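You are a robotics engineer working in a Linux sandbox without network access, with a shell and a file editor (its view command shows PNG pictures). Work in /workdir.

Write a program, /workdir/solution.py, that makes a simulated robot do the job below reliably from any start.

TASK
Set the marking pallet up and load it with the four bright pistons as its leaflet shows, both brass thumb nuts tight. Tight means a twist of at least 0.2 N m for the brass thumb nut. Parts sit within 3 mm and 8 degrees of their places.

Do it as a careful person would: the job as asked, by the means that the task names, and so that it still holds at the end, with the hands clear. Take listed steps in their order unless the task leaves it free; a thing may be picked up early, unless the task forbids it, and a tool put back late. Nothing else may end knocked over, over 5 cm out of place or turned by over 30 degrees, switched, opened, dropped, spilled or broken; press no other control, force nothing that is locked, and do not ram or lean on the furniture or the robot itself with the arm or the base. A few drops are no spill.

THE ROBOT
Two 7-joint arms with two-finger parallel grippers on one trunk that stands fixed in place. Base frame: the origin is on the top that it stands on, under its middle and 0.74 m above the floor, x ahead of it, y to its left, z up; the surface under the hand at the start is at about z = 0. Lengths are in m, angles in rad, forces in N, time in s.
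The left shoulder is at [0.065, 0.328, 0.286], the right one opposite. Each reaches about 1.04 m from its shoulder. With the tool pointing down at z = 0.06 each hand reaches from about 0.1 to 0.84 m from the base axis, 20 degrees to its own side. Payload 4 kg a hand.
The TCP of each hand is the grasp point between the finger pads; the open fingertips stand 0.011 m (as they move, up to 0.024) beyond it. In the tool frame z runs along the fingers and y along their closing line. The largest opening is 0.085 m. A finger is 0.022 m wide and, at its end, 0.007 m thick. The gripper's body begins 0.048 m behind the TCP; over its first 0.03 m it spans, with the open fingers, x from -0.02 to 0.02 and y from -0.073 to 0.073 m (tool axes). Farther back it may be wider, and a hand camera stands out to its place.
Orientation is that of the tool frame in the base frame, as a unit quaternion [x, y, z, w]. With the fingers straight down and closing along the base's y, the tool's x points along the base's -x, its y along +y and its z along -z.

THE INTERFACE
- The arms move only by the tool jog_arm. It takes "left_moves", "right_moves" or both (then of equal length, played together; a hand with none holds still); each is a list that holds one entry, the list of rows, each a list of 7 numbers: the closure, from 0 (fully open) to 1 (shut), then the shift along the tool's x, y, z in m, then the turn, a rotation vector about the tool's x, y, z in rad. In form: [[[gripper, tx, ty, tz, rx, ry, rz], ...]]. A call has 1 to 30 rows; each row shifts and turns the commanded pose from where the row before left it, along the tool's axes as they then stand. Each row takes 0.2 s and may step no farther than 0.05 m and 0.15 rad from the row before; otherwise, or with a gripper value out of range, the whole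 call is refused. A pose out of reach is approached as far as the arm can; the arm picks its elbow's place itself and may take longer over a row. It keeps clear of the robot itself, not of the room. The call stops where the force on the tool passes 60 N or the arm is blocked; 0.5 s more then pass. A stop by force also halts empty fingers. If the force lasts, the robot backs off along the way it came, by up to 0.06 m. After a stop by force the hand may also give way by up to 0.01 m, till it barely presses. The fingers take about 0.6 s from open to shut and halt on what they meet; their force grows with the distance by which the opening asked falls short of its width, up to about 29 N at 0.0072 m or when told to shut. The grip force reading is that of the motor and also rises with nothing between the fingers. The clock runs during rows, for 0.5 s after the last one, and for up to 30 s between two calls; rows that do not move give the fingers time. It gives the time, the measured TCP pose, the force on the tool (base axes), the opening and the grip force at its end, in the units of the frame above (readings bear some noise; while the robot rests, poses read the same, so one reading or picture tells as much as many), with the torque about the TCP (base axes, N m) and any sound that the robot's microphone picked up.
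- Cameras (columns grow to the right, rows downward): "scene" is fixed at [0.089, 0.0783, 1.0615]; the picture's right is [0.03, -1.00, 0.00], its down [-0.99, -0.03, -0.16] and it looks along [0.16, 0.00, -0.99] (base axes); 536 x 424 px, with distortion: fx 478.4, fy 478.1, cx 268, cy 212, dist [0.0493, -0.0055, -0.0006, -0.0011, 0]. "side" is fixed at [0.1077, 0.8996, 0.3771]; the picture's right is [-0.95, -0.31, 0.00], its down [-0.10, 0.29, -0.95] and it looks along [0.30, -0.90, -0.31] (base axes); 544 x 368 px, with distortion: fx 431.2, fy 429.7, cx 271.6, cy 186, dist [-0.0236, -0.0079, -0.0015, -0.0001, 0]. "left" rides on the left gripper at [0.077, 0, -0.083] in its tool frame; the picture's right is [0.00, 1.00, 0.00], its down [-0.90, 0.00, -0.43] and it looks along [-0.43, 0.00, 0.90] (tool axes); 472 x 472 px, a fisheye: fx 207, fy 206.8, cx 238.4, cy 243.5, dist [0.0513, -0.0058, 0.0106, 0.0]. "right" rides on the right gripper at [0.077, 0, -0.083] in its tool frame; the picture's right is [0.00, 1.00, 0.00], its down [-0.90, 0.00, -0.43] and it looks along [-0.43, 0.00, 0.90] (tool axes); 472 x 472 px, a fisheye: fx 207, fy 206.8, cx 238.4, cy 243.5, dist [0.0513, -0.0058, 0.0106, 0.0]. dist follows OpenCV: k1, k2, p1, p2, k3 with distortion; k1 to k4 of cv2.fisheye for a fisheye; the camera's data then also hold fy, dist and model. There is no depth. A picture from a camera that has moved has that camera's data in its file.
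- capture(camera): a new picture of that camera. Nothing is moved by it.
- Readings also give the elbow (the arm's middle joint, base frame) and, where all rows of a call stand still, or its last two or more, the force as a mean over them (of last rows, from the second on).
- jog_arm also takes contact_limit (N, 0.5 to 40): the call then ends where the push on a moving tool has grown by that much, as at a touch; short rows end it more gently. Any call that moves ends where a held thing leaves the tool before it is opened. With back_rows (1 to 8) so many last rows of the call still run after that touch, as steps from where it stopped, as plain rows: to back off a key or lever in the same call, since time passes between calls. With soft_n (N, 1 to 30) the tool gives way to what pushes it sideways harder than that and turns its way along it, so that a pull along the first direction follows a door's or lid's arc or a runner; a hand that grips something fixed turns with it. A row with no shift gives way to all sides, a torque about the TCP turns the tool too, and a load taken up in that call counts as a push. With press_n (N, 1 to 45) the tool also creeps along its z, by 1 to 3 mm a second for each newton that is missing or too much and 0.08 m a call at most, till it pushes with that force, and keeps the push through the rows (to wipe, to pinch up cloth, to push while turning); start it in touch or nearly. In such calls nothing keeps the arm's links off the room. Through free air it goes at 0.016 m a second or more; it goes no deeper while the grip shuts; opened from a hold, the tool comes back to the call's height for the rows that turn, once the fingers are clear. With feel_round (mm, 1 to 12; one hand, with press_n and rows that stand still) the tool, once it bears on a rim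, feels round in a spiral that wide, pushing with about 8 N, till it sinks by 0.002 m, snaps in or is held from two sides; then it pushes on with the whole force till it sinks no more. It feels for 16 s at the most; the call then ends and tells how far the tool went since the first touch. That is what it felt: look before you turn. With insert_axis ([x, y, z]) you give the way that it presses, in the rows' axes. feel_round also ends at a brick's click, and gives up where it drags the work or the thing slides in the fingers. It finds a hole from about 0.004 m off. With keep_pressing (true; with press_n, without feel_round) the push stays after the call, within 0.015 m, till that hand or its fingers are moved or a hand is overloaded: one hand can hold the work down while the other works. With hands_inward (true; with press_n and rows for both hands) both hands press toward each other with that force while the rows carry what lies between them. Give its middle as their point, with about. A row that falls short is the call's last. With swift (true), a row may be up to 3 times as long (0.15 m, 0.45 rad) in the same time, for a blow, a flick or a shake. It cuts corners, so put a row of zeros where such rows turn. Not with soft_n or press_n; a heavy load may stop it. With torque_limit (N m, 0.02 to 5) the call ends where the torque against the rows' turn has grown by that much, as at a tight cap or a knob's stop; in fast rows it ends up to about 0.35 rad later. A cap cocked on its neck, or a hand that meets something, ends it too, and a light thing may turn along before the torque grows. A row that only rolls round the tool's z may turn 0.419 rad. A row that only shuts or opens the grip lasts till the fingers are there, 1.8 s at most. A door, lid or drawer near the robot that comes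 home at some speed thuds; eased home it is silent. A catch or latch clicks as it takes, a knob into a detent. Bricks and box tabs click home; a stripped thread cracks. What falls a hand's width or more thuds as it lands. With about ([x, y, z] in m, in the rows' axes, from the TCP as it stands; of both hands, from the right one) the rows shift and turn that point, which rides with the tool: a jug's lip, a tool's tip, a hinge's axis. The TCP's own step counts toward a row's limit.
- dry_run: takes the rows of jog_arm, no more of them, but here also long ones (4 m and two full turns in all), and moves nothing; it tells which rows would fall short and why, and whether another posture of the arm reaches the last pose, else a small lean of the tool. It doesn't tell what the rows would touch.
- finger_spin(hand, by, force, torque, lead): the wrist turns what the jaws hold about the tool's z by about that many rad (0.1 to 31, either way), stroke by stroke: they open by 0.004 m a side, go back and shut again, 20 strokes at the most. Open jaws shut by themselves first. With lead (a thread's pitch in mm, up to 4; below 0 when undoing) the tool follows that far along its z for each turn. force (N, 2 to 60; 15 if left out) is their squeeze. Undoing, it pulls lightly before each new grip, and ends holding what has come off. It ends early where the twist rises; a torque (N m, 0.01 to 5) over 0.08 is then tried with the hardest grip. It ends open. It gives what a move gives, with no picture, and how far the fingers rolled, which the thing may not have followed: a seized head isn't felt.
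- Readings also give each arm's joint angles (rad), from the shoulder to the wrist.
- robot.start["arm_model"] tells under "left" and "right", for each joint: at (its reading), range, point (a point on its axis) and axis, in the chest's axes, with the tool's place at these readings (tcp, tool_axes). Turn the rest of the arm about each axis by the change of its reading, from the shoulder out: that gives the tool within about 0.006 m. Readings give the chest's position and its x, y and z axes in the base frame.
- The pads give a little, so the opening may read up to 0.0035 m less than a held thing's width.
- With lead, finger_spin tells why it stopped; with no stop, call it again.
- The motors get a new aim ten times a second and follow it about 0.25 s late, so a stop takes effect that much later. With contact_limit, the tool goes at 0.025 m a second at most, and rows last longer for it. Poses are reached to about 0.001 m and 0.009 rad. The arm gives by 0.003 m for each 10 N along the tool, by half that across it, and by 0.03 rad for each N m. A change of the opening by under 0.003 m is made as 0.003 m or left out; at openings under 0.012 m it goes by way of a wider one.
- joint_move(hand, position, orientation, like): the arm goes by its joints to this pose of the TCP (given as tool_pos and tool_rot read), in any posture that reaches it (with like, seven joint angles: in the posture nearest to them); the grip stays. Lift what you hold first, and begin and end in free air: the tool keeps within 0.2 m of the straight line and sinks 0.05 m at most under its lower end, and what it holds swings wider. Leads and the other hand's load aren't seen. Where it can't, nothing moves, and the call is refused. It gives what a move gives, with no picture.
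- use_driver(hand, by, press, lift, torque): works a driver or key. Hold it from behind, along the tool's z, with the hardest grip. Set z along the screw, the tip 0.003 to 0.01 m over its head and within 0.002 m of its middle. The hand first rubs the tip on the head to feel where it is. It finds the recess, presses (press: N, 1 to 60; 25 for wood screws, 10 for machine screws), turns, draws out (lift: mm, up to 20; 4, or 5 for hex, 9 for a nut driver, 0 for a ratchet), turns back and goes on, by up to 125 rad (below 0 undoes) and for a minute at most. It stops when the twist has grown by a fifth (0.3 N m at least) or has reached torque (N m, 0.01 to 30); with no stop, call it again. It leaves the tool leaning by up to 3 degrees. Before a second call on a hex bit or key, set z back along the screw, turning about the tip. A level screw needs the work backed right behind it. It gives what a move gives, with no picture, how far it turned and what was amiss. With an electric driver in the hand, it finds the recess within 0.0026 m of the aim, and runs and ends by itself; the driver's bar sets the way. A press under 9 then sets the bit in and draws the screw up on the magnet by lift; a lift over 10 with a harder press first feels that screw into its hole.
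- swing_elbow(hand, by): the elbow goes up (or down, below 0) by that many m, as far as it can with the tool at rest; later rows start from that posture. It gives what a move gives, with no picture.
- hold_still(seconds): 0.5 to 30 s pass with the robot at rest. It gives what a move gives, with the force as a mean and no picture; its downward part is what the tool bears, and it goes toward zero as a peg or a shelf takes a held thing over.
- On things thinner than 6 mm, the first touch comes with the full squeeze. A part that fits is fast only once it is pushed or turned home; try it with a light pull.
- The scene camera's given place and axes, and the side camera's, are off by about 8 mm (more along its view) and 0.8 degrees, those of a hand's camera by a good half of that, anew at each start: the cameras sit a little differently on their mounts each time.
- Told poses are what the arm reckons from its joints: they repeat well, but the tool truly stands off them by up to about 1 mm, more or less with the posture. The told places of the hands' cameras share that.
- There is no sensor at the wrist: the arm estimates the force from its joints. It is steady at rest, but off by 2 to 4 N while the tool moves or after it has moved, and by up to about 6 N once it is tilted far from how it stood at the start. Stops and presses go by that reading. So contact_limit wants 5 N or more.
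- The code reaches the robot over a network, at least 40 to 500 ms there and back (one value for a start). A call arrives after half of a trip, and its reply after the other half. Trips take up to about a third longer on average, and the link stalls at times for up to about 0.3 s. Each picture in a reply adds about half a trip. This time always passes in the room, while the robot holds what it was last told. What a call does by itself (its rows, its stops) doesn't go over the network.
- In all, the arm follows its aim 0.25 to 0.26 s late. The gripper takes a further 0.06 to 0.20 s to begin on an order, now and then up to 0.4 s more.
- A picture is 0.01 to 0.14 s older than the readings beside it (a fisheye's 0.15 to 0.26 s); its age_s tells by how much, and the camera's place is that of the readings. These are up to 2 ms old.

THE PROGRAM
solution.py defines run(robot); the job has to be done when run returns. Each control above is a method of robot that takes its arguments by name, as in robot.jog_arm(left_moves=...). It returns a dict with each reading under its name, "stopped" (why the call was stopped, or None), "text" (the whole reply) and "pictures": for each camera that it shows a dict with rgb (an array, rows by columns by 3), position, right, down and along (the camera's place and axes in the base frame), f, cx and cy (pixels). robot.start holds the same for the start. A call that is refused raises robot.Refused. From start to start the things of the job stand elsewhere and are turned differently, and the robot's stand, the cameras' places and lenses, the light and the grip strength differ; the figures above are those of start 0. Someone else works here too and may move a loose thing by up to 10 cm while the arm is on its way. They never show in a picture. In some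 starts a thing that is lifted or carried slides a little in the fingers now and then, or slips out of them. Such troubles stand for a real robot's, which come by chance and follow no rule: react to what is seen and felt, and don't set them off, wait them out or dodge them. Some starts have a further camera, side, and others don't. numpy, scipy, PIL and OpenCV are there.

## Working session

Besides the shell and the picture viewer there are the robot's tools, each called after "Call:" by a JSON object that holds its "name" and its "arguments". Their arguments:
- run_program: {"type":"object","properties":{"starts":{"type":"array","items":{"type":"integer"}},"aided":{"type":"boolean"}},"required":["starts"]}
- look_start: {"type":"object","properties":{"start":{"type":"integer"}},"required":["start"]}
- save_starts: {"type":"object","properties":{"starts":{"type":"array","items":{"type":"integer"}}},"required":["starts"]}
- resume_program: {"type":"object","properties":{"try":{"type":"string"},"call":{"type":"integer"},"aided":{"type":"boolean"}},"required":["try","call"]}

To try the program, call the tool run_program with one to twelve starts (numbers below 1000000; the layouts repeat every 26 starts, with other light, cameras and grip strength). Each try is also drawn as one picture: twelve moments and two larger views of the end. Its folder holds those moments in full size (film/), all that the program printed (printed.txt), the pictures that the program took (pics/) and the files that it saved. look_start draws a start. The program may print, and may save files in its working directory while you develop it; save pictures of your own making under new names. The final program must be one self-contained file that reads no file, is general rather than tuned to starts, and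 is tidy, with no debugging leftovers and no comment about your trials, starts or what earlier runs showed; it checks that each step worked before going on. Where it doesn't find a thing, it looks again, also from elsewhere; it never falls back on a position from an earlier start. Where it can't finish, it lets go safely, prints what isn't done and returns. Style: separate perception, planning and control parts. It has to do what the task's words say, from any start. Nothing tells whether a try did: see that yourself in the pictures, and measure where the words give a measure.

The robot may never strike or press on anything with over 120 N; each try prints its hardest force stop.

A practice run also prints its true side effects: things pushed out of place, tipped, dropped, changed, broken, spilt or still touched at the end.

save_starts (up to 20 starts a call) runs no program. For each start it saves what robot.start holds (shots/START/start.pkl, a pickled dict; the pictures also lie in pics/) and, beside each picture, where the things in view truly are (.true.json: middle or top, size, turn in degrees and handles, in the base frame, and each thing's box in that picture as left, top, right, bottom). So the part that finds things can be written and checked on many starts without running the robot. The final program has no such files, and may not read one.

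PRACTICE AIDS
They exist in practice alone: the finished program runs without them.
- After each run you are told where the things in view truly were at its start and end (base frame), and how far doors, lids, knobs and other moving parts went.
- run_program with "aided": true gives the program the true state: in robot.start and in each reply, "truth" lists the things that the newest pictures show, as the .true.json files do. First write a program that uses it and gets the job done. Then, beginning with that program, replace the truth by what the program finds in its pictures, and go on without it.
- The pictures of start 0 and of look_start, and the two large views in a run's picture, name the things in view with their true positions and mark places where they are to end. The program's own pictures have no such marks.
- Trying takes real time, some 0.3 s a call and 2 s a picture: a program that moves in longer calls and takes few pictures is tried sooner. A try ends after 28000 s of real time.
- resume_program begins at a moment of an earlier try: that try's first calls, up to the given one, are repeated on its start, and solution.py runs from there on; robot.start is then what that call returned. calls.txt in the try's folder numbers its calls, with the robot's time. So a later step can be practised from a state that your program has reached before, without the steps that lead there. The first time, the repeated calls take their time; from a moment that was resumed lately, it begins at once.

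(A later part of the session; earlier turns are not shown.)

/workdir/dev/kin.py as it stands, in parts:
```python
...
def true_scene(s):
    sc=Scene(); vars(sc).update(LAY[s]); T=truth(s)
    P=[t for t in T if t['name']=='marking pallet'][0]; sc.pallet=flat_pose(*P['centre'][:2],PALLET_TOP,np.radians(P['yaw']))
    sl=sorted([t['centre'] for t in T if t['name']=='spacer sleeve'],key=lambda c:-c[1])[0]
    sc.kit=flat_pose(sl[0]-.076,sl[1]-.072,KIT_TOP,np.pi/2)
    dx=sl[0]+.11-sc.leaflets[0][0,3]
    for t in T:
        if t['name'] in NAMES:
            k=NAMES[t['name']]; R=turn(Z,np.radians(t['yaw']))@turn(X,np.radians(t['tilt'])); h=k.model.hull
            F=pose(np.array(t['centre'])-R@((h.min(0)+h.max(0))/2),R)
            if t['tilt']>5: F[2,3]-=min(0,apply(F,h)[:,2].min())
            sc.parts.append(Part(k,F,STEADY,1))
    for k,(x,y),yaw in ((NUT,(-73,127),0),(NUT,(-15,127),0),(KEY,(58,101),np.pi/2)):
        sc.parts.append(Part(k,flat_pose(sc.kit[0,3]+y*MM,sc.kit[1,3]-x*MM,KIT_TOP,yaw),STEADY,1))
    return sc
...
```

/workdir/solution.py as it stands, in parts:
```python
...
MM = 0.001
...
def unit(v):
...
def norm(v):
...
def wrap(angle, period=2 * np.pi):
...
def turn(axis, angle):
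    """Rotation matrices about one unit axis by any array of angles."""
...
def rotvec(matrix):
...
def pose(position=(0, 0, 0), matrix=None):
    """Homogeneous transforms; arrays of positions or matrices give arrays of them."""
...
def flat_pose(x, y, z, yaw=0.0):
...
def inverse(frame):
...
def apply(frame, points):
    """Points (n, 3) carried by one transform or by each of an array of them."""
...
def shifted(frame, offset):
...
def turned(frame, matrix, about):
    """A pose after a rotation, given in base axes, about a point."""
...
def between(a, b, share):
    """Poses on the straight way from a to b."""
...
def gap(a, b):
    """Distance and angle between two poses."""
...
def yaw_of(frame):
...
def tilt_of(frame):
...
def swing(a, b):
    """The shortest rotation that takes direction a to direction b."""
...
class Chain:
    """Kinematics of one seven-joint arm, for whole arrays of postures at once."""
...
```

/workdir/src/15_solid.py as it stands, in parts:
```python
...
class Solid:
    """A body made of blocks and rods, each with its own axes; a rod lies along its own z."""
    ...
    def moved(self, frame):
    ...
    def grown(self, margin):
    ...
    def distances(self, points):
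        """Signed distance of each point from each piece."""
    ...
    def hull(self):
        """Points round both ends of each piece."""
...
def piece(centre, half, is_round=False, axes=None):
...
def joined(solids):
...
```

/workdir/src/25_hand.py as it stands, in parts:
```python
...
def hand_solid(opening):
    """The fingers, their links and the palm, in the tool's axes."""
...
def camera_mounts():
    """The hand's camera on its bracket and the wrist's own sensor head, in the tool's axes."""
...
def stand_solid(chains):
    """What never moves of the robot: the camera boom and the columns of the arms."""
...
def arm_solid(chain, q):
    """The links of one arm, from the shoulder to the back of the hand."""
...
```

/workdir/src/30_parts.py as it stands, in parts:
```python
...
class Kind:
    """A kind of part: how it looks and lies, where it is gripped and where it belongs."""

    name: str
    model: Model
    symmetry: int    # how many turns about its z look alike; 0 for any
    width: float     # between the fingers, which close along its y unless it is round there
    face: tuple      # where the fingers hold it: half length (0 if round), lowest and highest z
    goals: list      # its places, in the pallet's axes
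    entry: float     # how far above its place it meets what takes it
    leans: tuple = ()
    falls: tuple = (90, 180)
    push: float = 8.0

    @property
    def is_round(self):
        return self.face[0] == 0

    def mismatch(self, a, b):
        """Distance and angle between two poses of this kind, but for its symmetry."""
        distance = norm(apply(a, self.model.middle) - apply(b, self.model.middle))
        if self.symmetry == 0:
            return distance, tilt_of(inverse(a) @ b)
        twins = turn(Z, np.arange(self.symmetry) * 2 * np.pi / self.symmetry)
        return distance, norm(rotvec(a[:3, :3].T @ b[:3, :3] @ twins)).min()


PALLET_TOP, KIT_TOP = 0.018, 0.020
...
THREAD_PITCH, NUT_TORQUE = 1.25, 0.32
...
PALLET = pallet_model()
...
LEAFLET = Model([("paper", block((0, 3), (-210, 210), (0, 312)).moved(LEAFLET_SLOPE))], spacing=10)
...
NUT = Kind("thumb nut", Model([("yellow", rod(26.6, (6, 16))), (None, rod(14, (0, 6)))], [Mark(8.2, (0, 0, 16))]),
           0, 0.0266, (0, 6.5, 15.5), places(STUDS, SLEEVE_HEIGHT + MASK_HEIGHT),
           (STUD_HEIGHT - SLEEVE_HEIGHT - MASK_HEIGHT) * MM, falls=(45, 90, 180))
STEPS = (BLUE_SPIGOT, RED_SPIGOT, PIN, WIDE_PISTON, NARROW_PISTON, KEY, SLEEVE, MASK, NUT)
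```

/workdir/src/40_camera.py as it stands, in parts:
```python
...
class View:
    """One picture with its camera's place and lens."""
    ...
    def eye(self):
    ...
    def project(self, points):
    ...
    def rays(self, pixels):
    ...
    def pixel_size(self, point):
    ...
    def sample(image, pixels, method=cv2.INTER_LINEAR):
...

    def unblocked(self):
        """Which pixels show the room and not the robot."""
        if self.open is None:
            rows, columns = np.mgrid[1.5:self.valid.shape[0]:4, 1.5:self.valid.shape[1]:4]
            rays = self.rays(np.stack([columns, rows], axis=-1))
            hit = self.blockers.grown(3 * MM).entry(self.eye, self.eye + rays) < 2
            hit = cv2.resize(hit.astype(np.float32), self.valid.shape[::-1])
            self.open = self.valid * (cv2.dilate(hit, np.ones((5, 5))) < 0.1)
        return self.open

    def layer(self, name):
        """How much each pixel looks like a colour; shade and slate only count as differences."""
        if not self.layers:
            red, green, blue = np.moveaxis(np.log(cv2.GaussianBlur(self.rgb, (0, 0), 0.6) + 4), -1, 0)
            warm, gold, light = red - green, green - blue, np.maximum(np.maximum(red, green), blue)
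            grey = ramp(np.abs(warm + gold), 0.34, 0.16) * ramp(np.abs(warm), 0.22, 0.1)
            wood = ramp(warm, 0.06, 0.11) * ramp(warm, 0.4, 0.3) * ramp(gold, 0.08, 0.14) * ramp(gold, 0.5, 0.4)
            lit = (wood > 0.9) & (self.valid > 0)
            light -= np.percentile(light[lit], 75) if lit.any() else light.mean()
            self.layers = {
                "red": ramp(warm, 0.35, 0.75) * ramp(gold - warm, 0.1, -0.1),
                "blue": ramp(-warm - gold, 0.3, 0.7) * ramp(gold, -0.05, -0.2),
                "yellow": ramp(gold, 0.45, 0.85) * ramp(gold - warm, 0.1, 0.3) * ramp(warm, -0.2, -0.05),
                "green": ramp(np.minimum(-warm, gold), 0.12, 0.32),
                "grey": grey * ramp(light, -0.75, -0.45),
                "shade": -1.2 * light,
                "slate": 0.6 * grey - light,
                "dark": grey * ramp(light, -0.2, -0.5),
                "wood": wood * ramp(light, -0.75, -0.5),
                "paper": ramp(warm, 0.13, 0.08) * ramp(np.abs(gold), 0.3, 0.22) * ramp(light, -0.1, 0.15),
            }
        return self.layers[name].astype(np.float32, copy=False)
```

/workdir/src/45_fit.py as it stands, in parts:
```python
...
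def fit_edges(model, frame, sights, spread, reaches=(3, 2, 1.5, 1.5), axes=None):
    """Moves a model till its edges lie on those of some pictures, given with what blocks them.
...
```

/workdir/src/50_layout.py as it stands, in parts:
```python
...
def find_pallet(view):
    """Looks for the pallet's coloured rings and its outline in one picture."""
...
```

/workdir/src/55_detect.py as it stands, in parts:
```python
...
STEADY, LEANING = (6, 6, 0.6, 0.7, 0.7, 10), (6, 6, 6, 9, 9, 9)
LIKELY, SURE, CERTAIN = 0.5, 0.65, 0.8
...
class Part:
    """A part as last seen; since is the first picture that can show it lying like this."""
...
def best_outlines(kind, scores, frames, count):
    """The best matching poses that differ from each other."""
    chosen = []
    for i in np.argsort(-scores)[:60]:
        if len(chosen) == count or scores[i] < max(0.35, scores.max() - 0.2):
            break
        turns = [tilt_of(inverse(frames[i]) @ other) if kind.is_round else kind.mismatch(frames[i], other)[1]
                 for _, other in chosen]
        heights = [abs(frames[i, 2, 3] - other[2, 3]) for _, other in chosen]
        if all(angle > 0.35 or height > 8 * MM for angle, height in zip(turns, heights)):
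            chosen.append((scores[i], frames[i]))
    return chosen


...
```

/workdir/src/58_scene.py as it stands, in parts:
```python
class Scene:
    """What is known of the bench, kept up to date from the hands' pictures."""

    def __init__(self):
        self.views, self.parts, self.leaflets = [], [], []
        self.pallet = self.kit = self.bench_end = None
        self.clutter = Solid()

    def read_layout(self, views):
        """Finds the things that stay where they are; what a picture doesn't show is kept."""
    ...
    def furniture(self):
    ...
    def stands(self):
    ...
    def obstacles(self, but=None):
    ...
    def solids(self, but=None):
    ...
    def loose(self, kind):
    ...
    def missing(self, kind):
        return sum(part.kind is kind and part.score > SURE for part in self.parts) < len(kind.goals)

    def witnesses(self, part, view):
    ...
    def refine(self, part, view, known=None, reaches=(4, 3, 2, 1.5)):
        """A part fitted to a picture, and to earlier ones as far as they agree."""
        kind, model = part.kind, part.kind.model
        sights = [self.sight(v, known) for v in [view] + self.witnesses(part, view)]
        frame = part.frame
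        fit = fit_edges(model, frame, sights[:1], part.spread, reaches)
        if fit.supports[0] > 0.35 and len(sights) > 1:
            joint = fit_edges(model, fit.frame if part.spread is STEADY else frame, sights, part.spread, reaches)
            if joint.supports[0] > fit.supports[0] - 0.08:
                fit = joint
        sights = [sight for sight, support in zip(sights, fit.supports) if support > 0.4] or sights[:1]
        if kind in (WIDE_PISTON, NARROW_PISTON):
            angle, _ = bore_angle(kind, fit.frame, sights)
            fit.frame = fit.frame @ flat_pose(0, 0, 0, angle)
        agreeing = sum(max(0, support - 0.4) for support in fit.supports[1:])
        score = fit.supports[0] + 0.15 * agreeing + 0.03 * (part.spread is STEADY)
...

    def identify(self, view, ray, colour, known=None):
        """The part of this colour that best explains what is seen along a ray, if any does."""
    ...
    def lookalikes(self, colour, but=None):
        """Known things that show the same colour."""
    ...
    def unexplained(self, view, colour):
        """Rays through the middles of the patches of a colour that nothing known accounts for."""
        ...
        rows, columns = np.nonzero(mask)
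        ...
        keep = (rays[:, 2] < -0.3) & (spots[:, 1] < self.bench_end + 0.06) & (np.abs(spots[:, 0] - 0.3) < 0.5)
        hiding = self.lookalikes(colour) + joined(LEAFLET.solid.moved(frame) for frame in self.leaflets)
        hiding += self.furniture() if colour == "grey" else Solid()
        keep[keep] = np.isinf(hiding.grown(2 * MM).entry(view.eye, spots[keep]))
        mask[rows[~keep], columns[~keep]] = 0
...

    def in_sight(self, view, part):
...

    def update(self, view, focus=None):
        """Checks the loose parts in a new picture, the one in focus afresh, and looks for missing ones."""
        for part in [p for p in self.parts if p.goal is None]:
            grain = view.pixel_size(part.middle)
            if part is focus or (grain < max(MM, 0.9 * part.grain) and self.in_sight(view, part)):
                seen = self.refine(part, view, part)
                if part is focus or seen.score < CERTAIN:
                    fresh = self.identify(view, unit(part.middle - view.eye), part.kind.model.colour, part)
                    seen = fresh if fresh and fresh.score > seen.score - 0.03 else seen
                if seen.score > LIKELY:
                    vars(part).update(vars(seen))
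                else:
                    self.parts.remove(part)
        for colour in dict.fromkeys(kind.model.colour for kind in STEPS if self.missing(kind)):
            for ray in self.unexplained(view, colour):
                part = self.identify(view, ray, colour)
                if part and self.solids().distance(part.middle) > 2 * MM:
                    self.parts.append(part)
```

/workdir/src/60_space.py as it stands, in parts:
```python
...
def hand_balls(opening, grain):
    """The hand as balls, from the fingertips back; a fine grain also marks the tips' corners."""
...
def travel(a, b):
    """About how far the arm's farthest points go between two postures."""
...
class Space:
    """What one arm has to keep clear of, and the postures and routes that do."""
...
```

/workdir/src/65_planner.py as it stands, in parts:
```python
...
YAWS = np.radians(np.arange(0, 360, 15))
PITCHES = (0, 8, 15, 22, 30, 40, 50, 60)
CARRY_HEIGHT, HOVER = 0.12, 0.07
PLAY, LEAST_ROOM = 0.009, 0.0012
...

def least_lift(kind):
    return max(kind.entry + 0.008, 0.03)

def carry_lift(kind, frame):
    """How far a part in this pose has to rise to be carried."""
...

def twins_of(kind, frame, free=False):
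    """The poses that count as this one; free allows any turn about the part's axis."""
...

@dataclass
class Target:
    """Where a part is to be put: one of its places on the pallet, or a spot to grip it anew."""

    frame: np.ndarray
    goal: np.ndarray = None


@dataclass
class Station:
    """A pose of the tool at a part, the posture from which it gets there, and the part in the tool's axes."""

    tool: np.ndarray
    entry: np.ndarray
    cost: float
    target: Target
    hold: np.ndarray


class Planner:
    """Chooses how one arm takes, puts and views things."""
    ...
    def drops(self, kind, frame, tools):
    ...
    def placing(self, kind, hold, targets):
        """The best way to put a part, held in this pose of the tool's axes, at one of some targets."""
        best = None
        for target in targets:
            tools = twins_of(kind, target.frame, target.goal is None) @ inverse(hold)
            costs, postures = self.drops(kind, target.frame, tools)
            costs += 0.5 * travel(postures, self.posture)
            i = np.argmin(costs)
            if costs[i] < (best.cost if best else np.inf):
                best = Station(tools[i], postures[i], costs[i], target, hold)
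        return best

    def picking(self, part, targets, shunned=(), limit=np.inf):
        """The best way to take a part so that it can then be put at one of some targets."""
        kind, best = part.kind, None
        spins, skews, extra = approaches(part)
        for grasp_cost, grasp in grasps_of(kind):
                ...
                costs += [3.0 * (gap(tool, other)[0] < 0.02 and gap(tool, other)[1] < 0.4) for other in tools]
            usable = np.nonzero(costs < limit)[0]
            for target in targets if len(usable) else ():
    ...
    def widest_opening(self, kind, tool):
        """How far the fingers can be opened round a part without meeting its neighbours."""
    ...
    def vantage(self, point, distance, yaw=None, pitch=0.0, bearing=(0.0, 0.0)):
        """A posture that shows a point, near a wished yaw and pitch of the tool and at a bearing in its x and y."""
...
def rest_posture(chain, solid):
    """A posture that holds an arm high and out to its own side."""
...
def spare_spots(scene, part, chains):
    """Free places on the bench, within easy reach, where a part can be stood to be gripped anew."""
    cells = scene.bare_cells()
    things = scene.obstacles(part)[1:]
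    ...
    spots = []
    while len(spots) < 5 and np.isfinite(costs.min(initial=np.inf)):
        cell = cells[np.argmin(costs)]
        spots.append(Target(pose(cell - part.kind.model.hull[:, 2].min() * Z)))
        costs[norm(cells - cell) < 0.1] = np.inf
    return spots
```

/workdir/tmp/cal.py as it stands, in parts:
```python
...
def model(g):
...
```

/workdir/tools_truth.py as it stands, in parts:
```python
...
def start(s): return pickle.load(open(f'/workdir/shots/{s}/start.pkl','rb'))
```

```bash
cd /workdir && python3 - <<'E'
p='src/65_planner.py'; s=open(p).read()
s=s.replace("PITCHES = (0, 8, 15, 22, 30, 40, 50, 60)","PITCHES = (0, 8, 15, 22, 30, 40, 50, 60, 72, 90)")
old=s[s.index('def twins_of('):s.index('@dataclass\nclass Station')]
s=s.replace(old,'''@dataclass
class Target:
    """The poses in which a part may be put: at one of its places, or on the bench to be gripped anew."""

    frames: np.ndarray
    goal: np.ndarray = None


def place_target(kind, pallet, goal):
    yaws = np.arange(kind.symmetry) * 2 * np.pi / kind.symmetry if kind.symmetry else YAWS
    return Target(pallet @ goal @ pose(matrix=turn(Z, yaws)), goal)


def bench_target(kind, spot, matrix):
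    height = -(kind.model.hull @ matrix[2]).min()
    turns = turn(Z, YAWS) @ matrix
    return Target(pose(spot + height * Z - turns @ kind.model.middle * [1, 1, 0], turns))


''')
s=s.replace('''            tools = twins_of(kind, target.frame, target.goal is None) @ inverse(hold)
            costs, postures = self.drops(kind, target.frame, tools)
''','''            tools = target.frames @ inverse(hold)
            costs, postures = self.drops(kind, target.frames[0], tools)
''')
old=s[s.index('            usable = np.nonzero(costs < limit)[0]'):s.index('        return best\n\n    def widest')]
s=s.replace(old,'''            for target in targets:
                usable = [i for i in np.argsort(costs)[:48 // len(target.frames)] if costs[i] < limit]
                if not usable:
                    break
                ends = target.frames @ spins[usable, None] @ grasp
                end_costs, end_postures = self.drops(kind, target.frames[0], ends.reshape(-1, 4, 4))
                totals = (costs[usable, None] + end_costs.reshape(ends.shape[:2])
                          + 0.3 * travel(postures[usable, None], end_postures.reshape(*ends.shape[:2], 7)))
                i = usable[np.argmin(totals.min(axis=1))]
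                if totals.min() < limit:
                    limit = totals.min()
                    best = Station(tools[i], postures[i], limit, target, inverse(spins[i] @ grasp))
''')
s=s.replace('''        spots.append(Target(pose(cell - part.kind.model.hull[:, 2].min() * Z)))
''','''        spots.append(cell)
''').replace("while len(spots) < 5","while len(spots) < 4")
s=s.replace('''def least_lift(kind):''','''def squared(kind, hold):
    """How a part sits in the tool's axes once the pads have turned and centred it."""
    across = hold[1, :3] * ([1, 1, 0] if kind.is_round else Y)
    centre = apply(hold, np.mean(kind.face[1:]) * MM * Z)
    return shifted(turned(hold, swing(hold[:3, :3] @ unit(across), Y), centre), -centre[1] * Y)


def least_lift(kind):''')
open(p,'w').write(s)

p='src/30_parts.py'; s=open(p).read()
old=s[s.index('    def mismatch(self'):s.index('\n\nPALLET_TOP')]
s=s.replace(old,'''    def twin(self, frame, near, any_turn=False):
        """A pose turned about its own axis, as far as that makes no difference, to be near another."""
        yaw = yaw_of(inverse(frame) @ near)
        if self.symmetry and not any_turn:
            yaw -= wrap(yaw, 2 * np.pi / self.symmetry)
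        return frame @ flat_pose(0, 0, 0, yaw)

    def mismatch(self, a, b, any_turn=False):
        """Distance and angle between two poses of this kind, but for its symmetry."""
        middle = pose(self.model.middle)
        return gap(self.twin(a, b, any_turn) @ middle, b @ middle)
''')
open(p,'w').write(s)
p='src/55_detect.py'; s=open(p).read()
s=s.replace('''        turns = [tilt_of(inverse(frames[i]) @ other) if kind.is_round else kind.mismatch(frames[i], other)[1]
                 for _, other in chosen]
''','''        turns = [kind.mismatch(frames[i], other, kind.is_round)[1] for _, other in chosen]
''')
open(p,'w').write(s)

p='src/58_scene.py'; s=open(p).read()
s=s.replace('''        self.clutter = Solid()
''','''        self.clutter, self.ground = Solid(), Ground()
''')
s=s.replace('''        sights = [sight for sight, support in zip''','''        if part.spread is STEADY:
            middle = apply(fit.frame, model.middle)
            fit.frame = turned(fit.frame, swing(fit.frame[:3, 2], frame[:3, 2]), middle)
            fit.frame[2, 3] = frame[2, 3]
        sights = [sight for sight, support in zip''')
s=s.replace('''        hiding = self.lookalikes(colour) + joined(LEAFLET.solid.moved(frame) for frame in self.leaflets)
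        hiding += self.furniture() if colour == "grey" else Solid()
''','''        hiding = self.lookalikes(colour) + self.stands()
        hiding += self.furniture() if colour == "grey" else Solid()
        hiding += PALLET.solid.moved(self.pallet)[1:] if colour == "dark" else Solid()
''')
s=s.replace('''        return sum(part.kind is kind and part.score > SURE for part in self.parts) < len(kind.goals)
''','''        return sum(part.kind is kind and part.trusted for part in self.parts) < len(kind.goals)

    def open_goals(self, kind):
        return [goal for goal in kind.goals if all(part.goal is not goal for part in self.parts)]
''')
old=s[s.index('    def update(self, view, focus=None):'):]
s=s.replace(old,'''    def update(self, view, focus=None):
        """Checks the loose parts in a new picture, the one in focus afresh, and looks for missing ones."""
        self.views.append(view)
        for part in [p for p in self.parts if p.goal is None]:
            grain = view.pixel_size(part.middle)
            if part is focus or (grain < max(MM, 0.8 * part.grain) and self.in_sight(view, part)):
                self.recheck(part, view)
        for colour in dict.fromkeys(kind.model.colour for kind in STEPS if self.missing(kind)):
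            for ray in self.unexplained(view, colour):
                part = self.identify(view, ray, colour)
                if part and self.solids().distance(part.middle) > 2 * MM:
                    self.parts.append(part)
        self.ground.note(view, self.furniture() + self.stands() + self.solids())
        self.clutter = self.ground.clutter(self.bench_end, self.furniture() + self.stands() + self.solids())

    def recheck(self, part, view):
        seen = self.refine(part, view, part)
        if seen.score < CERTAIN or seen.spread is LEANING:
            fresh = self.identify(view, unit(part.middle - view.eye), part.kind.model.colour, part)
            seen = fresh if fresh and fresh.score > seen.score else seen
        if seen.score > LIKELY:
            vars(part).update(vars(seen))
        else:
            self.parts.remove(part)

    def follow_pallet(self, view):
        """Fits the pallet in a new picture and takes its parts along; tells whether it was there."""
        sight = [(view, view.blockers + self.solids().grown(0.5 * MM))]
        fit = fit_edges(PALLET, self.pallet, sight, (2, 2, 0.4, 0.1, 0.1, 0.5), (3, 2, 1.5))
        if fit.support > 0.6:
            self.set_pallet(fit.frame)
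        return fit

    def set_pallet(self, frame):
        frame = flat_pose(*frame[:2, 3], PALLET_TOP, yaw_of(frame))
        for part in self.parts:
            if part.goal is not None:
                part.frame = frame @ inverse(self.pallet) @ part.frame
        self.pallet = frame

    def find_held(self, view, kind, tool, hold):
        """Where a held part sits in the tool's axes; it may have slid or swung between the pads."""
        sights, best = [(view, view.blockers)], None
        pivot = apply(hold, np.mean(kind.face[1:]) * MM * Z)
        for swung, slid in itertools.product((0, -8, 8, -18, 18, -30, 30), (0, 4, 9)):
            guess = tool @ turned(hold, turn(Y, math.radians(swung)), pivot)
            fit = fit_edges(kind.model, shifted(guess, -slid * MM * Z), sights, (0.8, 0.5, 1.5, 0.3, 1.5, 1.5),
                            (4, 3, 2, 1.5), tool[:3, :3])
            if best is None or fit.support > best.support + 0.04:
                best = fit
            if best.support > CERTAIN:
                break
        return Fit(inverse(tool) @ best.frame, best.supports, best.counts)

    def find_seated(self, view, kind, frame):
        """A part near the pose in which it was let go."""
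        fit = fit_edges(kind.model, frame, [self.sight(view)], (1.5, 1.5, 1.5, 1.5, 1.5, 4), (4, 3, 2, 1.5))
        return Part(kind, fit.frame, STEADY, fit.support, len(self.views), view.pixel_size(frame[:3, 3]))
''')
open(p,'w').write(s)
p='src/55_detect.py'; s=open(p).read()
s=s.replace('''    @property
    def solid(self):''','''    @property
    def trusted(self):
        """A fallen part has so many ways to match that it counts only when seen from near."""
        fallen = tilt_of(self.frame) > 0.7
        return self.goal is not None or self.score > SURE and (self.grain < 1.2 * MM or not fallen)

    @property
    def solid(self):''')
open(p,'w').write(s)
E
cat > src/56_ground.py <<'E'
class Ground:
    """Where the bench has been seen bare, and where something unknown stands on it."""

    PITCH, LEVELS = 0.01, np.array([0.004, 0.025, 0.05, 0.08])

    def __init__(self):
        x, y = np.arange(-0.04, 0.75, self.PITCH), np.arange(-0.6, 1.15, self.PITCH)
        self.cells = np.stack(np.meshgrid(x, y, self.LEVELS, indexing="ij"), axis=-1)
        self.spots = self.cells[:, :, 0] * [1, 1, 0]
        self.bare = np.zeros(self.cells.shape[:3], bool)
        self.filled = np.zeros(self.cells.shape[:3], int)
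        self.searched = np.zeros(self.cells.shape[:2], bool)

    def note(self, view, known):
        """Wood frees all that lies before it; anything else that isn't known may fill it."""
        explained = view.covered_by(known.grown(4 * MM))
        wood = cv2.blur(view.layer("wood"), (3, 3))
        pixels = view.project(self.cells)
        usable = (view.sample(view.unblocked(), pixels) > 0.99) & (view.pixel_size(self.cells) < 2.6 * MM)
        usable &= unit(view.eye - self.cells)[..., 2] > 0.35
        self.bare |= usable & (view.sample(wood, pixels) > 0.5)
        self.filled += usable & (view.sample(np.maximum(wood, explained), pixels) < 0.2)
        near = usable[..., 1] & (view.pixel_size(self.spots) < 1.9 * MM)
        near[near] = known.entry(view.eye, self.cells[..., 1, :][near]) > 0.9
        self.searched |= near

    def clutter(self, bench_end, known):
        """Upright blocks round the things that were seen but are none of the known ones."""
        solid = (self.filled > 0) & ~self.bare
        foot = solid[..., 0] & (self.spots[..., 1] < bench_end - 0.03) & (self.spots[..., 0] > 0.02)
        foot[foot] = known.distance(self.cells[..., 0, :][foot]) > 0.02
        foot = ndimage.binary_opening(foot, np.ones((2, 2)))
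        heights = np.append(0, self.LEVELS + 0.02)[np.cumprod(solid, axis=-1).sum(axis=-1)] * foot
        blocks = []
        for i, j in np.unique(np.argwhere(foot) // 4, axis=0) * 4:
            tile = np.s_[i:i + 4, j:j + 4]
            points = self.spots[tile][foot[tile]]
            low, high = points.min(axis=0) - self.PITCH / 2, points.max(axis=0) + self.PITCH / 2
            high[2] = np.percentile(heights[tile][foot[tile]], 75)
            blocks.append(piece((low + high) / 2, (high - low) / 2))
        return joined(blocks)

    def bare_spots(self):
        return self.spots[ndimage.binary_erosion(self.bare[..., 0], iterations=3)]

    def next_search(self, wanted, near):
        """The middle of the best patch that is wanted and not yet searched; it then counts as searched."""
        unseen = ndimage.gaussian_filter((wanted & ~self.searched).astype(float), 0.06 / self.PITCH)
        if unseen.max() < 0.05:
            return None
        spot = self.spots[np.unravel_index(np.argmax(unseen / (0.3 + norm(self.spots - near))), unseen.shape)]
        self.searched |= norm(self.spots - spot) < 0.08
        return spot
E
python3 - <<'E'
p='/workdir/src/40_camera.py'; s=open(p).read()
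old=s[s.index('    def unblocked(self):'):s.index('    def layer(self')]
s=s.replace(old,'''    def covered_by(self, solid):
        """Which pixels show a solid, with a small rim."""
        rows, columns = np.mgrid[1.5:self.valid.shape[0]:4, 1.5:self.valid.shape[1]:4]
        hit = solid.entry(self.eye, self.eye + self.rays(np.stack([columns, rows], axis=-1))) < 2
        hit = cv2.resize(hit.astype(np.float32), self.valid.shape[::-1])
        return (cv2.dilate(hit, np.ones((5, 5))) > 0.1).astype(np.float32)

    def unblocked(self):
        """Which pixels show the room and not the robot."""
        if self.open is None:
            self.open = self.valid * (1 - self.covered_by(self.blockers.grown(3 * MM)))
        return self.open

''')
open(p,'w').write(s)
p='/workdir/src/65_planner.py'; s=open(p).read()
s=s.replace("scene.bare_cells()","scene.ground.bare_spots()")
open(p,'w').write(s)
E
cat > src/70_arm.py <<'E'
# ======================================================================================
# Control: the arms
# ======================================================================================

LEG = 1.1


class Trouble(Exception):
    """A step did not go as planned; it may go better when tried again."""


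class Arm:
    """One arm's readings and moves, and what it holds."""

    def __init__(self, rig, side, start):
        self.rig, self.side = rig, side
        self.chain = Chain(start["arm_model"][side], start["chest position"])
        self.read(start)
        self.aim, self.closure = self.tool, 0.0
        self.mount = self.rest = self.kind = self.hold = None

    def read(self, reply):
        turn_now = Rotation.from_quat(reply[self.side + "_tool_rot"]).as_matrix()
        self.tool = pose(reply[self.side + "_tool_pos"], turn_now)
        self.posture = np.array(reply[self.side + "_joint angles"], float)
        self.force = np.array(reply[self.side + "_ft_force"], float)
        self.torque = np.array(reply[self.side + "_torque"], float)
        self.opening = float(reply[self.side + "_opening"])

    def solid(self, posture=None):
        if posture is None:
            return arm_solid(self.chain, self.posture) + (hand_solid(self.opening) + camera_mounts()).moved(self.tool)
        hand = hand_solid(FULL_OPENING) + camera_mounts()
        return arm_solid(self.chain, posture) + hand.moved(self.chain.tool(posture))

    def load(self):
        return self.kind.model.solid.moved(self.hold) if self.kind else Solid()

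    def balls(self):
        return np.vstack([hand_balls(round(self.opening, 3), 0.012), self.load().balls(0.008)])

    def has_lost_load(self):
        return self.kind is not None and self.opening < min(self.kind.width - 0.004, 0.6 * self.kind.width + 0.01)

    def play(self, rows, **options):
        """Plays rows of shifts and turns; gives why they were stopped, if they were."""
        for first in range(0, len(rows), 30):
            moves = [[[self.closure, *map(float, row)] for row in rows[first:first + 30]]]
            reply = self.rig.call("jog_arm", **{self.side + "_moves": moves}, **options)
            if reply["stopped"] or "commanded pose" in reply["text"] or "press_n" in options:
                self.aim = self.tool
                return reply["stopped"] or "the pose was not reached"
        return None

    def jog(self, goal, step=0.03, spin=0.12, pause=0, **options):
        """Goes straight to a pose; gives why it was stopped, if it was."""
        distance, angle = gap(self.aim, goal)
        way = between(self.aim, goal, np.linspace(0, 1, 2 + int(max(distance / step, angle / spin))))
        rows = [(*move[:3, 3], *rotvec(move[:3, :3])) for move in inverse(way[:-1]) @ way[1:]]
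        self.aim = goal
        return self.play(rows + [np.zeros(6)] * pause, **options)

    def rise(self, height, **options):
        return self.jog(shifted(self.aim, height * Z), **options)

    def set_opening(self, opening):
        self.closure = float(np.clip(1 - opening / FULL_OPENING, 0, 1))
        self.play([np.zeros(6)])

    def follow(self, route):
        """Goes by the joints from posture to posture; tells whether it got there."""
        for posture in route:
            legs = 1 + int(np.abs(posture - self.posture)[:6].max() / LEG)
            for leg in np.linspace(self.posture, posture, legs + 1)[1:]:
                tool = self.chain.tool(leg)
                try:
                    reply = self.rig.call(
                        "joint_move", hand=self.side, position=tool[:3, 3].tolist(), like=leg.tolist(),
                        orientation=Rotation.from_matrix(tool[:3, :3]).as_quat().tolist())
                except self.rig.robot.Refused:
                    return False
                self.aim = self.tool if reply["stopped"] else tool
                if reply["stopped"] or travel(self.posture, leg) > 0.12:
                    return False
        return True

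    def feel_for_hole(self, force, radius):
        """Presses the held part straight down and feels round till it sinks."""
        self.play([np.zeros(6)] * 2, press_n=force, feel_round=radius / MM, insert_axis=(-self.tool[2, :3]).tolist())


class Rig:
    """The robot: passes calls on, keeps the arms' readings and takes pictures."""

    def __init__(self, robot):
        self.robot = robot
        self.arms = [Arm(self, side, robot.start) for side in ("left", "right")]
        self.stand = stand_solid([arm.chain for arm in self.arms])

    def call(self, name, **arguments):
        reply = getattr(self.robot, name)(**arguments)
        for arm in self.arms:
            arm.read(reply)
        return reply

    def other(self, arm):
        return next(other for other in self.arms if other is not arm)

    def view(self, picture):
        body = self.stand + joined(arm.solid() for arm in self.arms)
        return View(picture, body[body.distances(np.array(picture["position"], float)) > 0.012])

    def capture(self, camera):
        return self.view(self.robot.capture(camera=camera)["pictures"][camera])

    def look(self, arm):
        view = self.capture(arm.side)
        if arm.mount is not None:
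            view.frame, view.trust = view.told @ arm.mount, 1
        return view
E
cat > src/80_job.py <<'E'
# ======================================================================================
# Control: the job
# ======================================================================================

CALIBRATION_VIEWS = ((0.36, 0, 0, (0, 0)), (0.25, -70, 0, (0, 22)), (0.19, -150, 0, (-12, 0)),
                     (0.25, 0, -15, (10, 0)), (0.25, 70, 0, (0, -22)))


class Job:
    """Works through the leaflet's steps, and checks each one."""

    def __init__(self, robot):
        self.rig, self.scene = Rig(robot), Scene()
        self.first_views = [self.rig.view(picture) for picture in robot.start["pictures"].values()]
        self.arm, self.shunned, self.last_seen = None, [], None

    # ---- moving and looking ----

    def planner(self, arm, but=None):
        other = self.rig.other(arm)
        solid = self.scene.obstacles(but) + self.rig.stand + other.solid(other.rest)
        return Planner(arm.chain, solid, arm.posture)

    def go(self, arm, posture):
        for _ in range(3):
            solid = self.scene.obstacles() + self.rig.stand + self.rig.other(arm).solid()
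            route = Space(arm.chain, solid).route(arm.posture, posture, arm.balls())
            if route is None:
                break
            arrived = arm.follow(route)
            self.check_load(arm)
            if arrived:
                return
        raise Trouble("found no way for the arm")

    def check_load(self, arm):
        if arm.has_lost_load():
            name, arm.kind, self.last_seen = arm.kind.name, None, arm.tool[:3, 3]
            raise Trouble(f"the {name} slipped out of the fingers")

    def park(self, arm):
        if travel(arm.posture, arm.rest) > 0.1:
            self.go(arm, arm.rest)

    def employ(self, arm):
        """Clears the way for one arm, and measures its camera if that is still to do."""
        self.park(self.rig.other(arm))
        self.arm = arm
        if arm.mount is None:
            self.calibrate(arm)

    def view_from(self, arm, point, distance, **wishes):
        posture = self.planner(arm).vantage(point, distance, **wishes)
        if posture is None:
            return None
        self.go(arm, posture)
        arm.set_opening(FULL_OPENING)
        return self.rig.look(arm)

    def calibrate(self, arm):
        scene, views = self.scene, []
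        outward = scene.pallet[:3, 3] - arm.chain.shoulder
        facing = math.atan2(outward[1], outward[0]) + np.pi
        for distance, yaw, pitch, bearing in CALIBRATION_VIEWS:
            views.append(self.view_from(arm, scene.pallet[:3, 3], distance, yaw=facing + math.radians(yaw + 180),
                                        pitch=math.radians(pitch), bearing=np.radians(bearing)))
        views = [view for view in views if view]
        pallet = find_pallet(views[0]).frame
        pallet = flat_pose(*pallet[:2, 3], PALLET_TOP, yaw_of(pallet))
        mount, fit = calibrate([(view, view.blockers + scene.solids()) for view in views], pallet)
        if fit.support < 0.7:
            raise Trouble("the hand's camera could not be measured")
        arm.mount = mount
        scene.set_pallet(fit.frame)
        for view in views:
            view.trust = 1
        if not scene.views:
            scene.read_layout(self.first_views + views)
        for view in views:
            scene.update(view)

    def search(self, kinds):
        """Looks over the bench till none of these kinds is missing, or all of it has been seen."""
        scene, spots = self.scene, self.scene.ground.spots
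        wanted = (scene.obstacles()[1:].distance(spots + 0.03 * Z) > 0) & (self.rig.stand.distance(spots) > 0.01)
        wanted &= (spots[..., 1] < scene.bench_end) & (spots[..., 1] > scene.bench_end - 0.9)
        near = scene.pallet[:3, 3] if self.last_seen is None else self.last_seen
        while any(scene.missing(kind) for kind in kinds):
            spot = scene.ground.next_search(wanted, near)
            if spot is None:
                return
            view = self.view_from(self.arm, spot, 0.27)
            if view:
                scene.update(view)

    # ---- taking a part ----

    def place_targets(self, kind):
        return [place_target(kind, self.scene.pallet, goal) for goal in self.scene.open_goals(kind)]

    def bench_targets(self, part, matrix):
        spots = spare_spots(self.scene, part, [self.arm.chain])
        return [bench_target(part.kind, spot, matrix) for spot in spots]

    def choose(self, part):
        """The arm and the grasp for a part: to its place if it can be, else to a spot to grip it anew."""
        arms = sorted(self.rig.arms, key=lambda arm: arm is not self.arm)
        choices = [self.place_targets(part.kind), self.bench_targets(part, np.eye(3))]
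        if tilt_of(part.frame) > 0.7:
            choices.append(self.bench_targets(part, part.frame[:3, :3]))
        for targets in choices:
            best, limit = None, np.inf
            for arm in arms:
                station = self.planner(arm, part).picking(part, targets, self.shunned, limit)
                if station:
                    best, limit = (arm, station, targets), station.cost - 3
            if best:
                return best
        raise Trouble(f"found no way to grip the {part.kind.name}")

    def tool_for(self, part, view, station, planned):
        """The station's pose moved along with its part as now seen, or None if that is too far off."""
        kind = part.kind
        self.scene.update(view, part)
        if part not in self.scene.parts or part.kind is not kind:
            self.last_seen = planned[:3, 3]
            return None
        distance, angle = kind.mismatch(part.frame, planned)
        if distance > 0.007 or angle > 0.3:
            return None
        return kind.twin(part.frame, planned, kind.is_round) @ inverse(planned) @ station.tool

    def pick(self, part):
        """Takes a part; gives where it can be put, or None if it has to be looked for anew."""
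        kind, planned = part.kind, part.frame
        arm, station, targets = self.choose(part)
        self.employ(arm)
        self.go(arm, station.entry)
        arm.set_opening(self.planner(arm, part).widest_opening(kind, station.tool))
        tool = self.tool_for(part, self.rig.look(arm), station, planned)
        if tool is None:
            return None
        hover = tool @ pose(-HOVER * Z)
        arm.jog(hover)
        stopped = arm.jog(tool, step=0.005, pause=1, contact_limit=9)
        tool = None if stopped else self.tool_for(part, self.rig.look(arm), station, planned)
        if tool is None:
            arm.jog(hover)
            self.shunned += [station.tool] * bool(stopped)
            return None
        if gap(tool, arm.aim)[0] > MM or gap(tool, arm.aim)[1] > 0.03:
            arm.jog(tool, step=0.003)
        hold = squared(kind, inverse(arm.tool) @ part.frame)
        arm.set_opening(0)
        if abs(arm.opening - kind.width) > 0.004:
            arm.set_opening(kind.width + PLAY)
            arm.jog(hover)
            self.shunned.append(station.tool)
            return None
        self.scene.parts.remove(part)
        arm.kind, arm.hold = kind, hold
        lift = max(least_lift(kind), carry_lift(kind, part.frame))
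        if not arm.chain.refine(arm.posture, shifted(arm.aim, (lift + 0.02) * Z), 8)[1] < MM:
            lift = least_lift(kind)
        arm.rise(lift, step=0.015)
        self.check_load(arm)
        return targets

    # ---- putting a part ----

    def measure_hold(self, arm):
        """Looks at the held part and the pallet in one picture."""
        view = self.rig.look(arm)
        fit = self.scene.find_held(view, arm.kind, arm.tool, arm.hold)
        if fit.support > 0.4:
            arm.hold = fit.frame
        view.blockers += arm.load().moved(arm.tool).grown(MM)
        self.scene.follow_pallet(view)

    def seat_pose(self, arm, station):
        """The tool's pose that has the held part at its target."""
        frame = station.tool @ station.hold
        if station.target.goal is not None:
            frame = arm.kind.twin(self.scene.pallet @ station.target.goal, frame)
        return frame @ inverse(arm.hold)

    def put(self, targets):
        arm = self.arm
        kind = arm.kind
        station = self.planner(arm).placing(kind, arm.hold, targets)
        if station is None:
            raise Trouble(f"found no way to put the {kind.name} down")
        self.go(arm, station.entry)
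        arm.play([np.zeros(6)])
        self.measure_hold(arm)
        goal = station.target.goal
        entry = 0.0 if goal is None else kind.entry
        seat = self.seat_pose(arm, station)
        arm.jog(shifted(seat, (arm.aim[2, 3] - seat[2, 3]) * Z))
        arm.jog(shifted(seat, (entry + 0.005) * Z), step=0.012, pause=1)
        self.check_load(arm)
        self.measure_hold(arm)
        seat = self.seat_pose(arm, station)
        arm.jog(shifted(seat, (entry + 0.003) * Z))
        if kind is NUT and goal is not None:
            self.screw_on(arm, seat)
        else:
            self.lower(arm, seat, goal is not None)
        frame = arm.tool @ arm.hold
        arm.kind = None
        arm.set_opening(kind.width + PLAY)
        arm.rise(0.05, step=0.012, pause=1)
        view = self.rig.look(arm)
        part = self.scene.find_seated(view, kind, frame)
        self.scene.parts.append(part)
        self.scene.follow_pallet(view)
        if goal is not None:
            distance, angle = kind.mismatch(part.frame, self.scene.pallet @ goal)
            if part.score > LIKELY and distance < 0.002 and angle < 0.09:
                part.goal = goal
        arm.rise(max(0, station.entry is not None and arm.chain.tool(station.entry)[2, 3] - arm.aim[2, 3]))

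    def lower(self, arm, seat, into_hole):
        """Lets the held part down till it is home, feeling for the way in where it catches."""
        for _ in range(4):
            arm.rise(seat[2, 3] - 0.002 - arm.aim[2, 3], step=0.002, contact_limit=arm.kind.push)
            self.check_load(arm)
            if arm.tool[2, 3] - seat[2, 3] < 0.002 or not into_hole:
                return
            arm.feel_for_hole(10, 0.003)

    def screw_on(self, arm, seat):
        arm.rise(-0.008, step=0.001, contact_limit=6)
        for _ in range(5):
            reply = self.rig.call("finger_spin", hand=arm.side, by=25, force=15, torque=NUT_TORQUE, lead=THREAD_PITCH)
            arm.aim = arm.tool
            if "twist" in reply["text"] or reply["stopped"]:
                break

    # ---- the whole job ----

    def prepare(self):
        scene = self.scene
        scene.read_layout(self.first_views)
        for arm in self.rig.arms:
            arm.rest = rest_posture(arm.chain, scene.obstacles() + self.rig.stand)
        self.employ(self.rig.arms[0])
        self.search(STEPS)

    def advance(self, kind):
        """Brings one more part of a kind to its place, or nearer to it."""
        if not self.scene.loose(kind):
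            self.scene.ground.searched[:] = False
            self.search([kind])
        parts = self.scene.loose(kind)
        if not parts:
            raise Trouble(f"found no {kind.name}")
        targets = self.pick(max(parts, key=lambda part: part.score))
        if targets:
            self.put(targets)

    def work(self):
        for kind in STEPS:
            for _ in range(3 + 2 * len(kind.goals)):
                if not self.scene.open_goals(kind):
                    break
                try:
                    self.advance(kind)
                except Trouble as trouble:
                    print(trouble)
                    if self.arm.kind:
                        return
            if self.scene.open_goals(kind):
                print("not done:", kind.name)
                return
        self.park(self.arm)


def run(robot):
    job = Job(robot)
    job.prepare()
    job.work()
E
cat > dev/hooks.py <<'E'


# ---------------- dev hooks ----------------
import pickle, time, sys, os, traceback
np.set_printoptions(precision=3, suppress=True, linewidth=220)
def show(F): return '(%.1f %.1f %.1f) yaw %.1f tilt %.1f' % (*(F[:3, 3] * 1000), np.degrees(yaw_of(F)), np.degrees(tilt_of(F)))
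def rel(A, B):
    D = inverse(A) @ B
    return 'd %s r %s' % ((D[:3, 3] * 1000).round(1), np.degrees(rotvec(D[:3, :3])).round(1))
DEV = dict(n=0, job=None)
class Recorder:
    def __init__(s, robot):
        s._r, s.Refused, s.start = robot, robot.Refused, robot.start
        s.f = None if getattr(robot, 'replay', 0) else open('log.pkl', 'wb')
        s.dump('start', {}, robot.start)
    def dump(s, name, kw, r):
        if s.f is None: return
        if isinstance(r, dict):
            r = dict(r); r['pictures'] = {c: {**p, 'rgb': cv2.imencode('.png', np.asarray(p['rgb']))[1]} for c, p in r.get('pictures', {}).items()}
        pickle.dump((name, kw, r), s.f); s.f.flush()
    def __getattr__(s, name):
        def call(**kw):
            DEV['n'] += 1
            try: r = getattr(s._r, name)(**kw)
            except s.Refused as e:
                s.dump(name, kw, str(e)); print('  #%d REFUSED' % DEV['n'], name, e); raise
            s.dump(name, kw, r)
            if name == 'capture': print('  #%d capture' % DEV['n']); return r
            side = kw.get('hand') or ('left' if 'left_moves' in kw else 'right')
            extra = ' | '.join(l for l in r['text'].split('\n') if not l.startswith(('time', 'left_', 'right_', 'chest', 'right joints', 'left joints')))
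            opts = {k: v for k, v in kw.items() if k not in ('hand', 'position', 'orientation', 'like', 'left_moves', 'right_moves', 'insert_axis')}
            p = np.array(r[side + '_tool_pos']) * 1000
            aim = [a for a in DEV['job'].rig.arms if a.side == side][0].aim
            err = (p - aim[:3, 3] * 1000).round(1) if name == 'jog_arm' else ''
            print('  #%d %s %s %s %s e%s F%s op %.1f t %.0f %s' % (DEV['n'], side[0], name[:5], opts or '', p.round(1), err, np.array(r[side + '_ft_force']), r[side + '_opening'] * 1000, r['time'], extra))
            return r
        return call
def trace(cls, name, after=None, before=None):
    f = getattr(cls, name)
    def g(*a, **k):
        if before: before(*a, **k)
        t = time.process_time(); r = f(*a, **k)
        if after: after(r, time.process_time() - t, *a, **k)
        return r
    setattr(cls, name, g)
def ptxt(p): return '%s %s sc %.2f gr %.2f %s' % (p.kind.name, show(p.frame), p.score, p.grain * 1000, 'S' if p.spread is STEADY else 'L')
def before_update(sc, view, focus=None): DEV['parts'] = list(sc.parts); DEV['old'] = None if focus is None else focus.frame
def after_update(r, t, sc, view, focus=None):
    for p in sc.parts:
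        if p not in DEV['parts']: print('     + ' + ptxt(p))
    for p in DEV['parts']:
        if p not in sc.parts: print('     - ' + ptxt(p))
    if focus is not None: print('     focus', ptxt(focus), rel(DEV['old'], focus.frame))
    if t > 3: print('     update %.1f s' % t)
trace(Scene, 'update', after_update, before_update)
trace(Scene, 'find_held', lambda r, t, sc, v, k, tool, hold: print('     held sup %.2f n %d' % (r.support, r.counts[0]), 'shift', ((apply(r.frame, k.model.middle) - apply(hold, k.model.middle)) * 1000).round(1), 'rot', np.degrees(rotvec(r.frame[:3, :3] @ hold[:3, :3].T)).round(1)))
trace(Scene, 'follow_pallet', lambda r, t, sc, v: print('     pallet sup %.2f n %d' % (r.support, r.counts[0]), rel(DEV['pal'], r.frame)), lambda sc, v: DEV.update(pal=sc.pallet))
trace(Scene, 'find_seated', lambda r, t, sc, v, k, F: print('     seated', ptxt(r), 'vs release', rel(F, r.frame), 'vs goal', min((rel(sc.pallet @ g, k.twin(r.frame, sc.pallet @ g)) for g in k.goals if norm((sc.pallet @ g - r.frame)[:2, 3]) < .02), default='')))
trace(Job, 'choose', lambda r, t, j, p: print('== PICK', ptxt(p), r[0].side, 'cost %.1f pitch %.0f' % (r[1].cost, 180 - np.degrees(tilt_of(r[1].hold))), 'goal' if r[1].target.goal is not None else 'STAGE', '%.1fs' % t))
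trace(Planner, 'placing', lambda r, t, *a: print('== PUT', None if r is None else '%s cost %.1f' % (show(r.tool @ r.hold), r.cost)))
trace(Job, 'calibrate', lambda r, t, j, a: print('== mount', show(a.mount), 'pallet', show(j.scene.pallet)))
trace(Job, 'prepare', lambda r, t, j: print('== SURVEY\n' + '\n'.join('     ' + ptxt(p) for p in sorted(j.scene.parts, key=lambda p: p.kind.name))))
def save_state(j, kind):
    if getattr(j.rig.robot._r, 'replay', 0): return
    sc = j.scene
    st = dict(n=DEV['n'], start={k: v for k, v in DEV['start'].items() if k != 'pictures'}, arm=j.arm.side, ground=vars(sc.ground), clutter=vars(sc.clutter),
              scene={k: getattr(sc, k) for k in ('pallet', 'kit', 'leaflets', 'bench_end')},
              arms={a.side: dict(mount=a.mount, rest=a.rest, closure=a.closure, aim=a.aim) for a in j.rig.arms},
              parts=[(STEPS.index(p.kind), p.frame, p.spread is STEADY, p.score, p.grain, [i for i, g in enumerate(p.kind.goals) if g is p.goal]) for p in sc.parts])
    pickle.dump(st, open('state_%03d.pkl' % DEV['n'], 'wb')); print('== STATE', DEV['n'], kind.name)
trace(Job, 'advance', None, save_state)
_run, _init = run, Job.__init__
def init(j, robot):
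    _init(j, robot); DEV['job'] = j
Job.__init__ = init
def load_state(j):
    st, sc = DEV['state'], j.scene
    vars(sc).update(st['scene']); vars(sc.ground).update(st['ground']); sc.clutter = Solid(**st['clutter'])
    for a in j.rig.arms:
        vars(a).update(st['arms'][a.side])
        if a.side == st['arm']: j.arm = a
    for k, F, steady, score, grain, g in st['parts']:
        sc.parts.append(Part(STEPS[k], F, STEADY if steady else LEANING, score, 0, grain, STEPS[k].goals[g[0]] if g else None))
def run(robot):
    DEV['start'] = robot.start
    if RESUME:
        st = DEV['state'] = pickle.load(open(RESUME, 'rb')); DEV['n'] = st['n']
        robot.start.setdefault('arm_model', st['start']['arm_model']); robot.start.setdefault('pictures', {})
        Job.prepare = load_state
    t = time.time()
    try: _run(Recorder(robot))
    except Exception: traceback.print_exc(file=sys.stdout); raise
    print('real %.0f s cpu %.0f s calls %d' % (time.time() - t, time.process_time(), DEV['n']))
E
cat > build.py <<'E'
import glob,sys
def source(): return "\n\n".join(open(f).read() for f in sorted(glob.glob('/workdir/src/*.py')))
if __name__=='__main__':
    s=source(); a=sys.argv[1:]
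    if a and a[0]=='dev':
        s+="\nRESUME = %r\n"%(a[1] if len(a)>1 and a[1]!='-' else None)+open('/workdir/dev/hooks.py').read()
        if len(a)>2: s+=open(a[2]).read()
    compile(s,'solution.py','exec'); open('/workdir/solution.py','w').write(s); print(len(s.split('\n')),'lines')
E
python3 build.py dev && python3 -c "
import sys; sys.path.insert(0,'/workdir')
import solution"
```

```text
2197 lines
```

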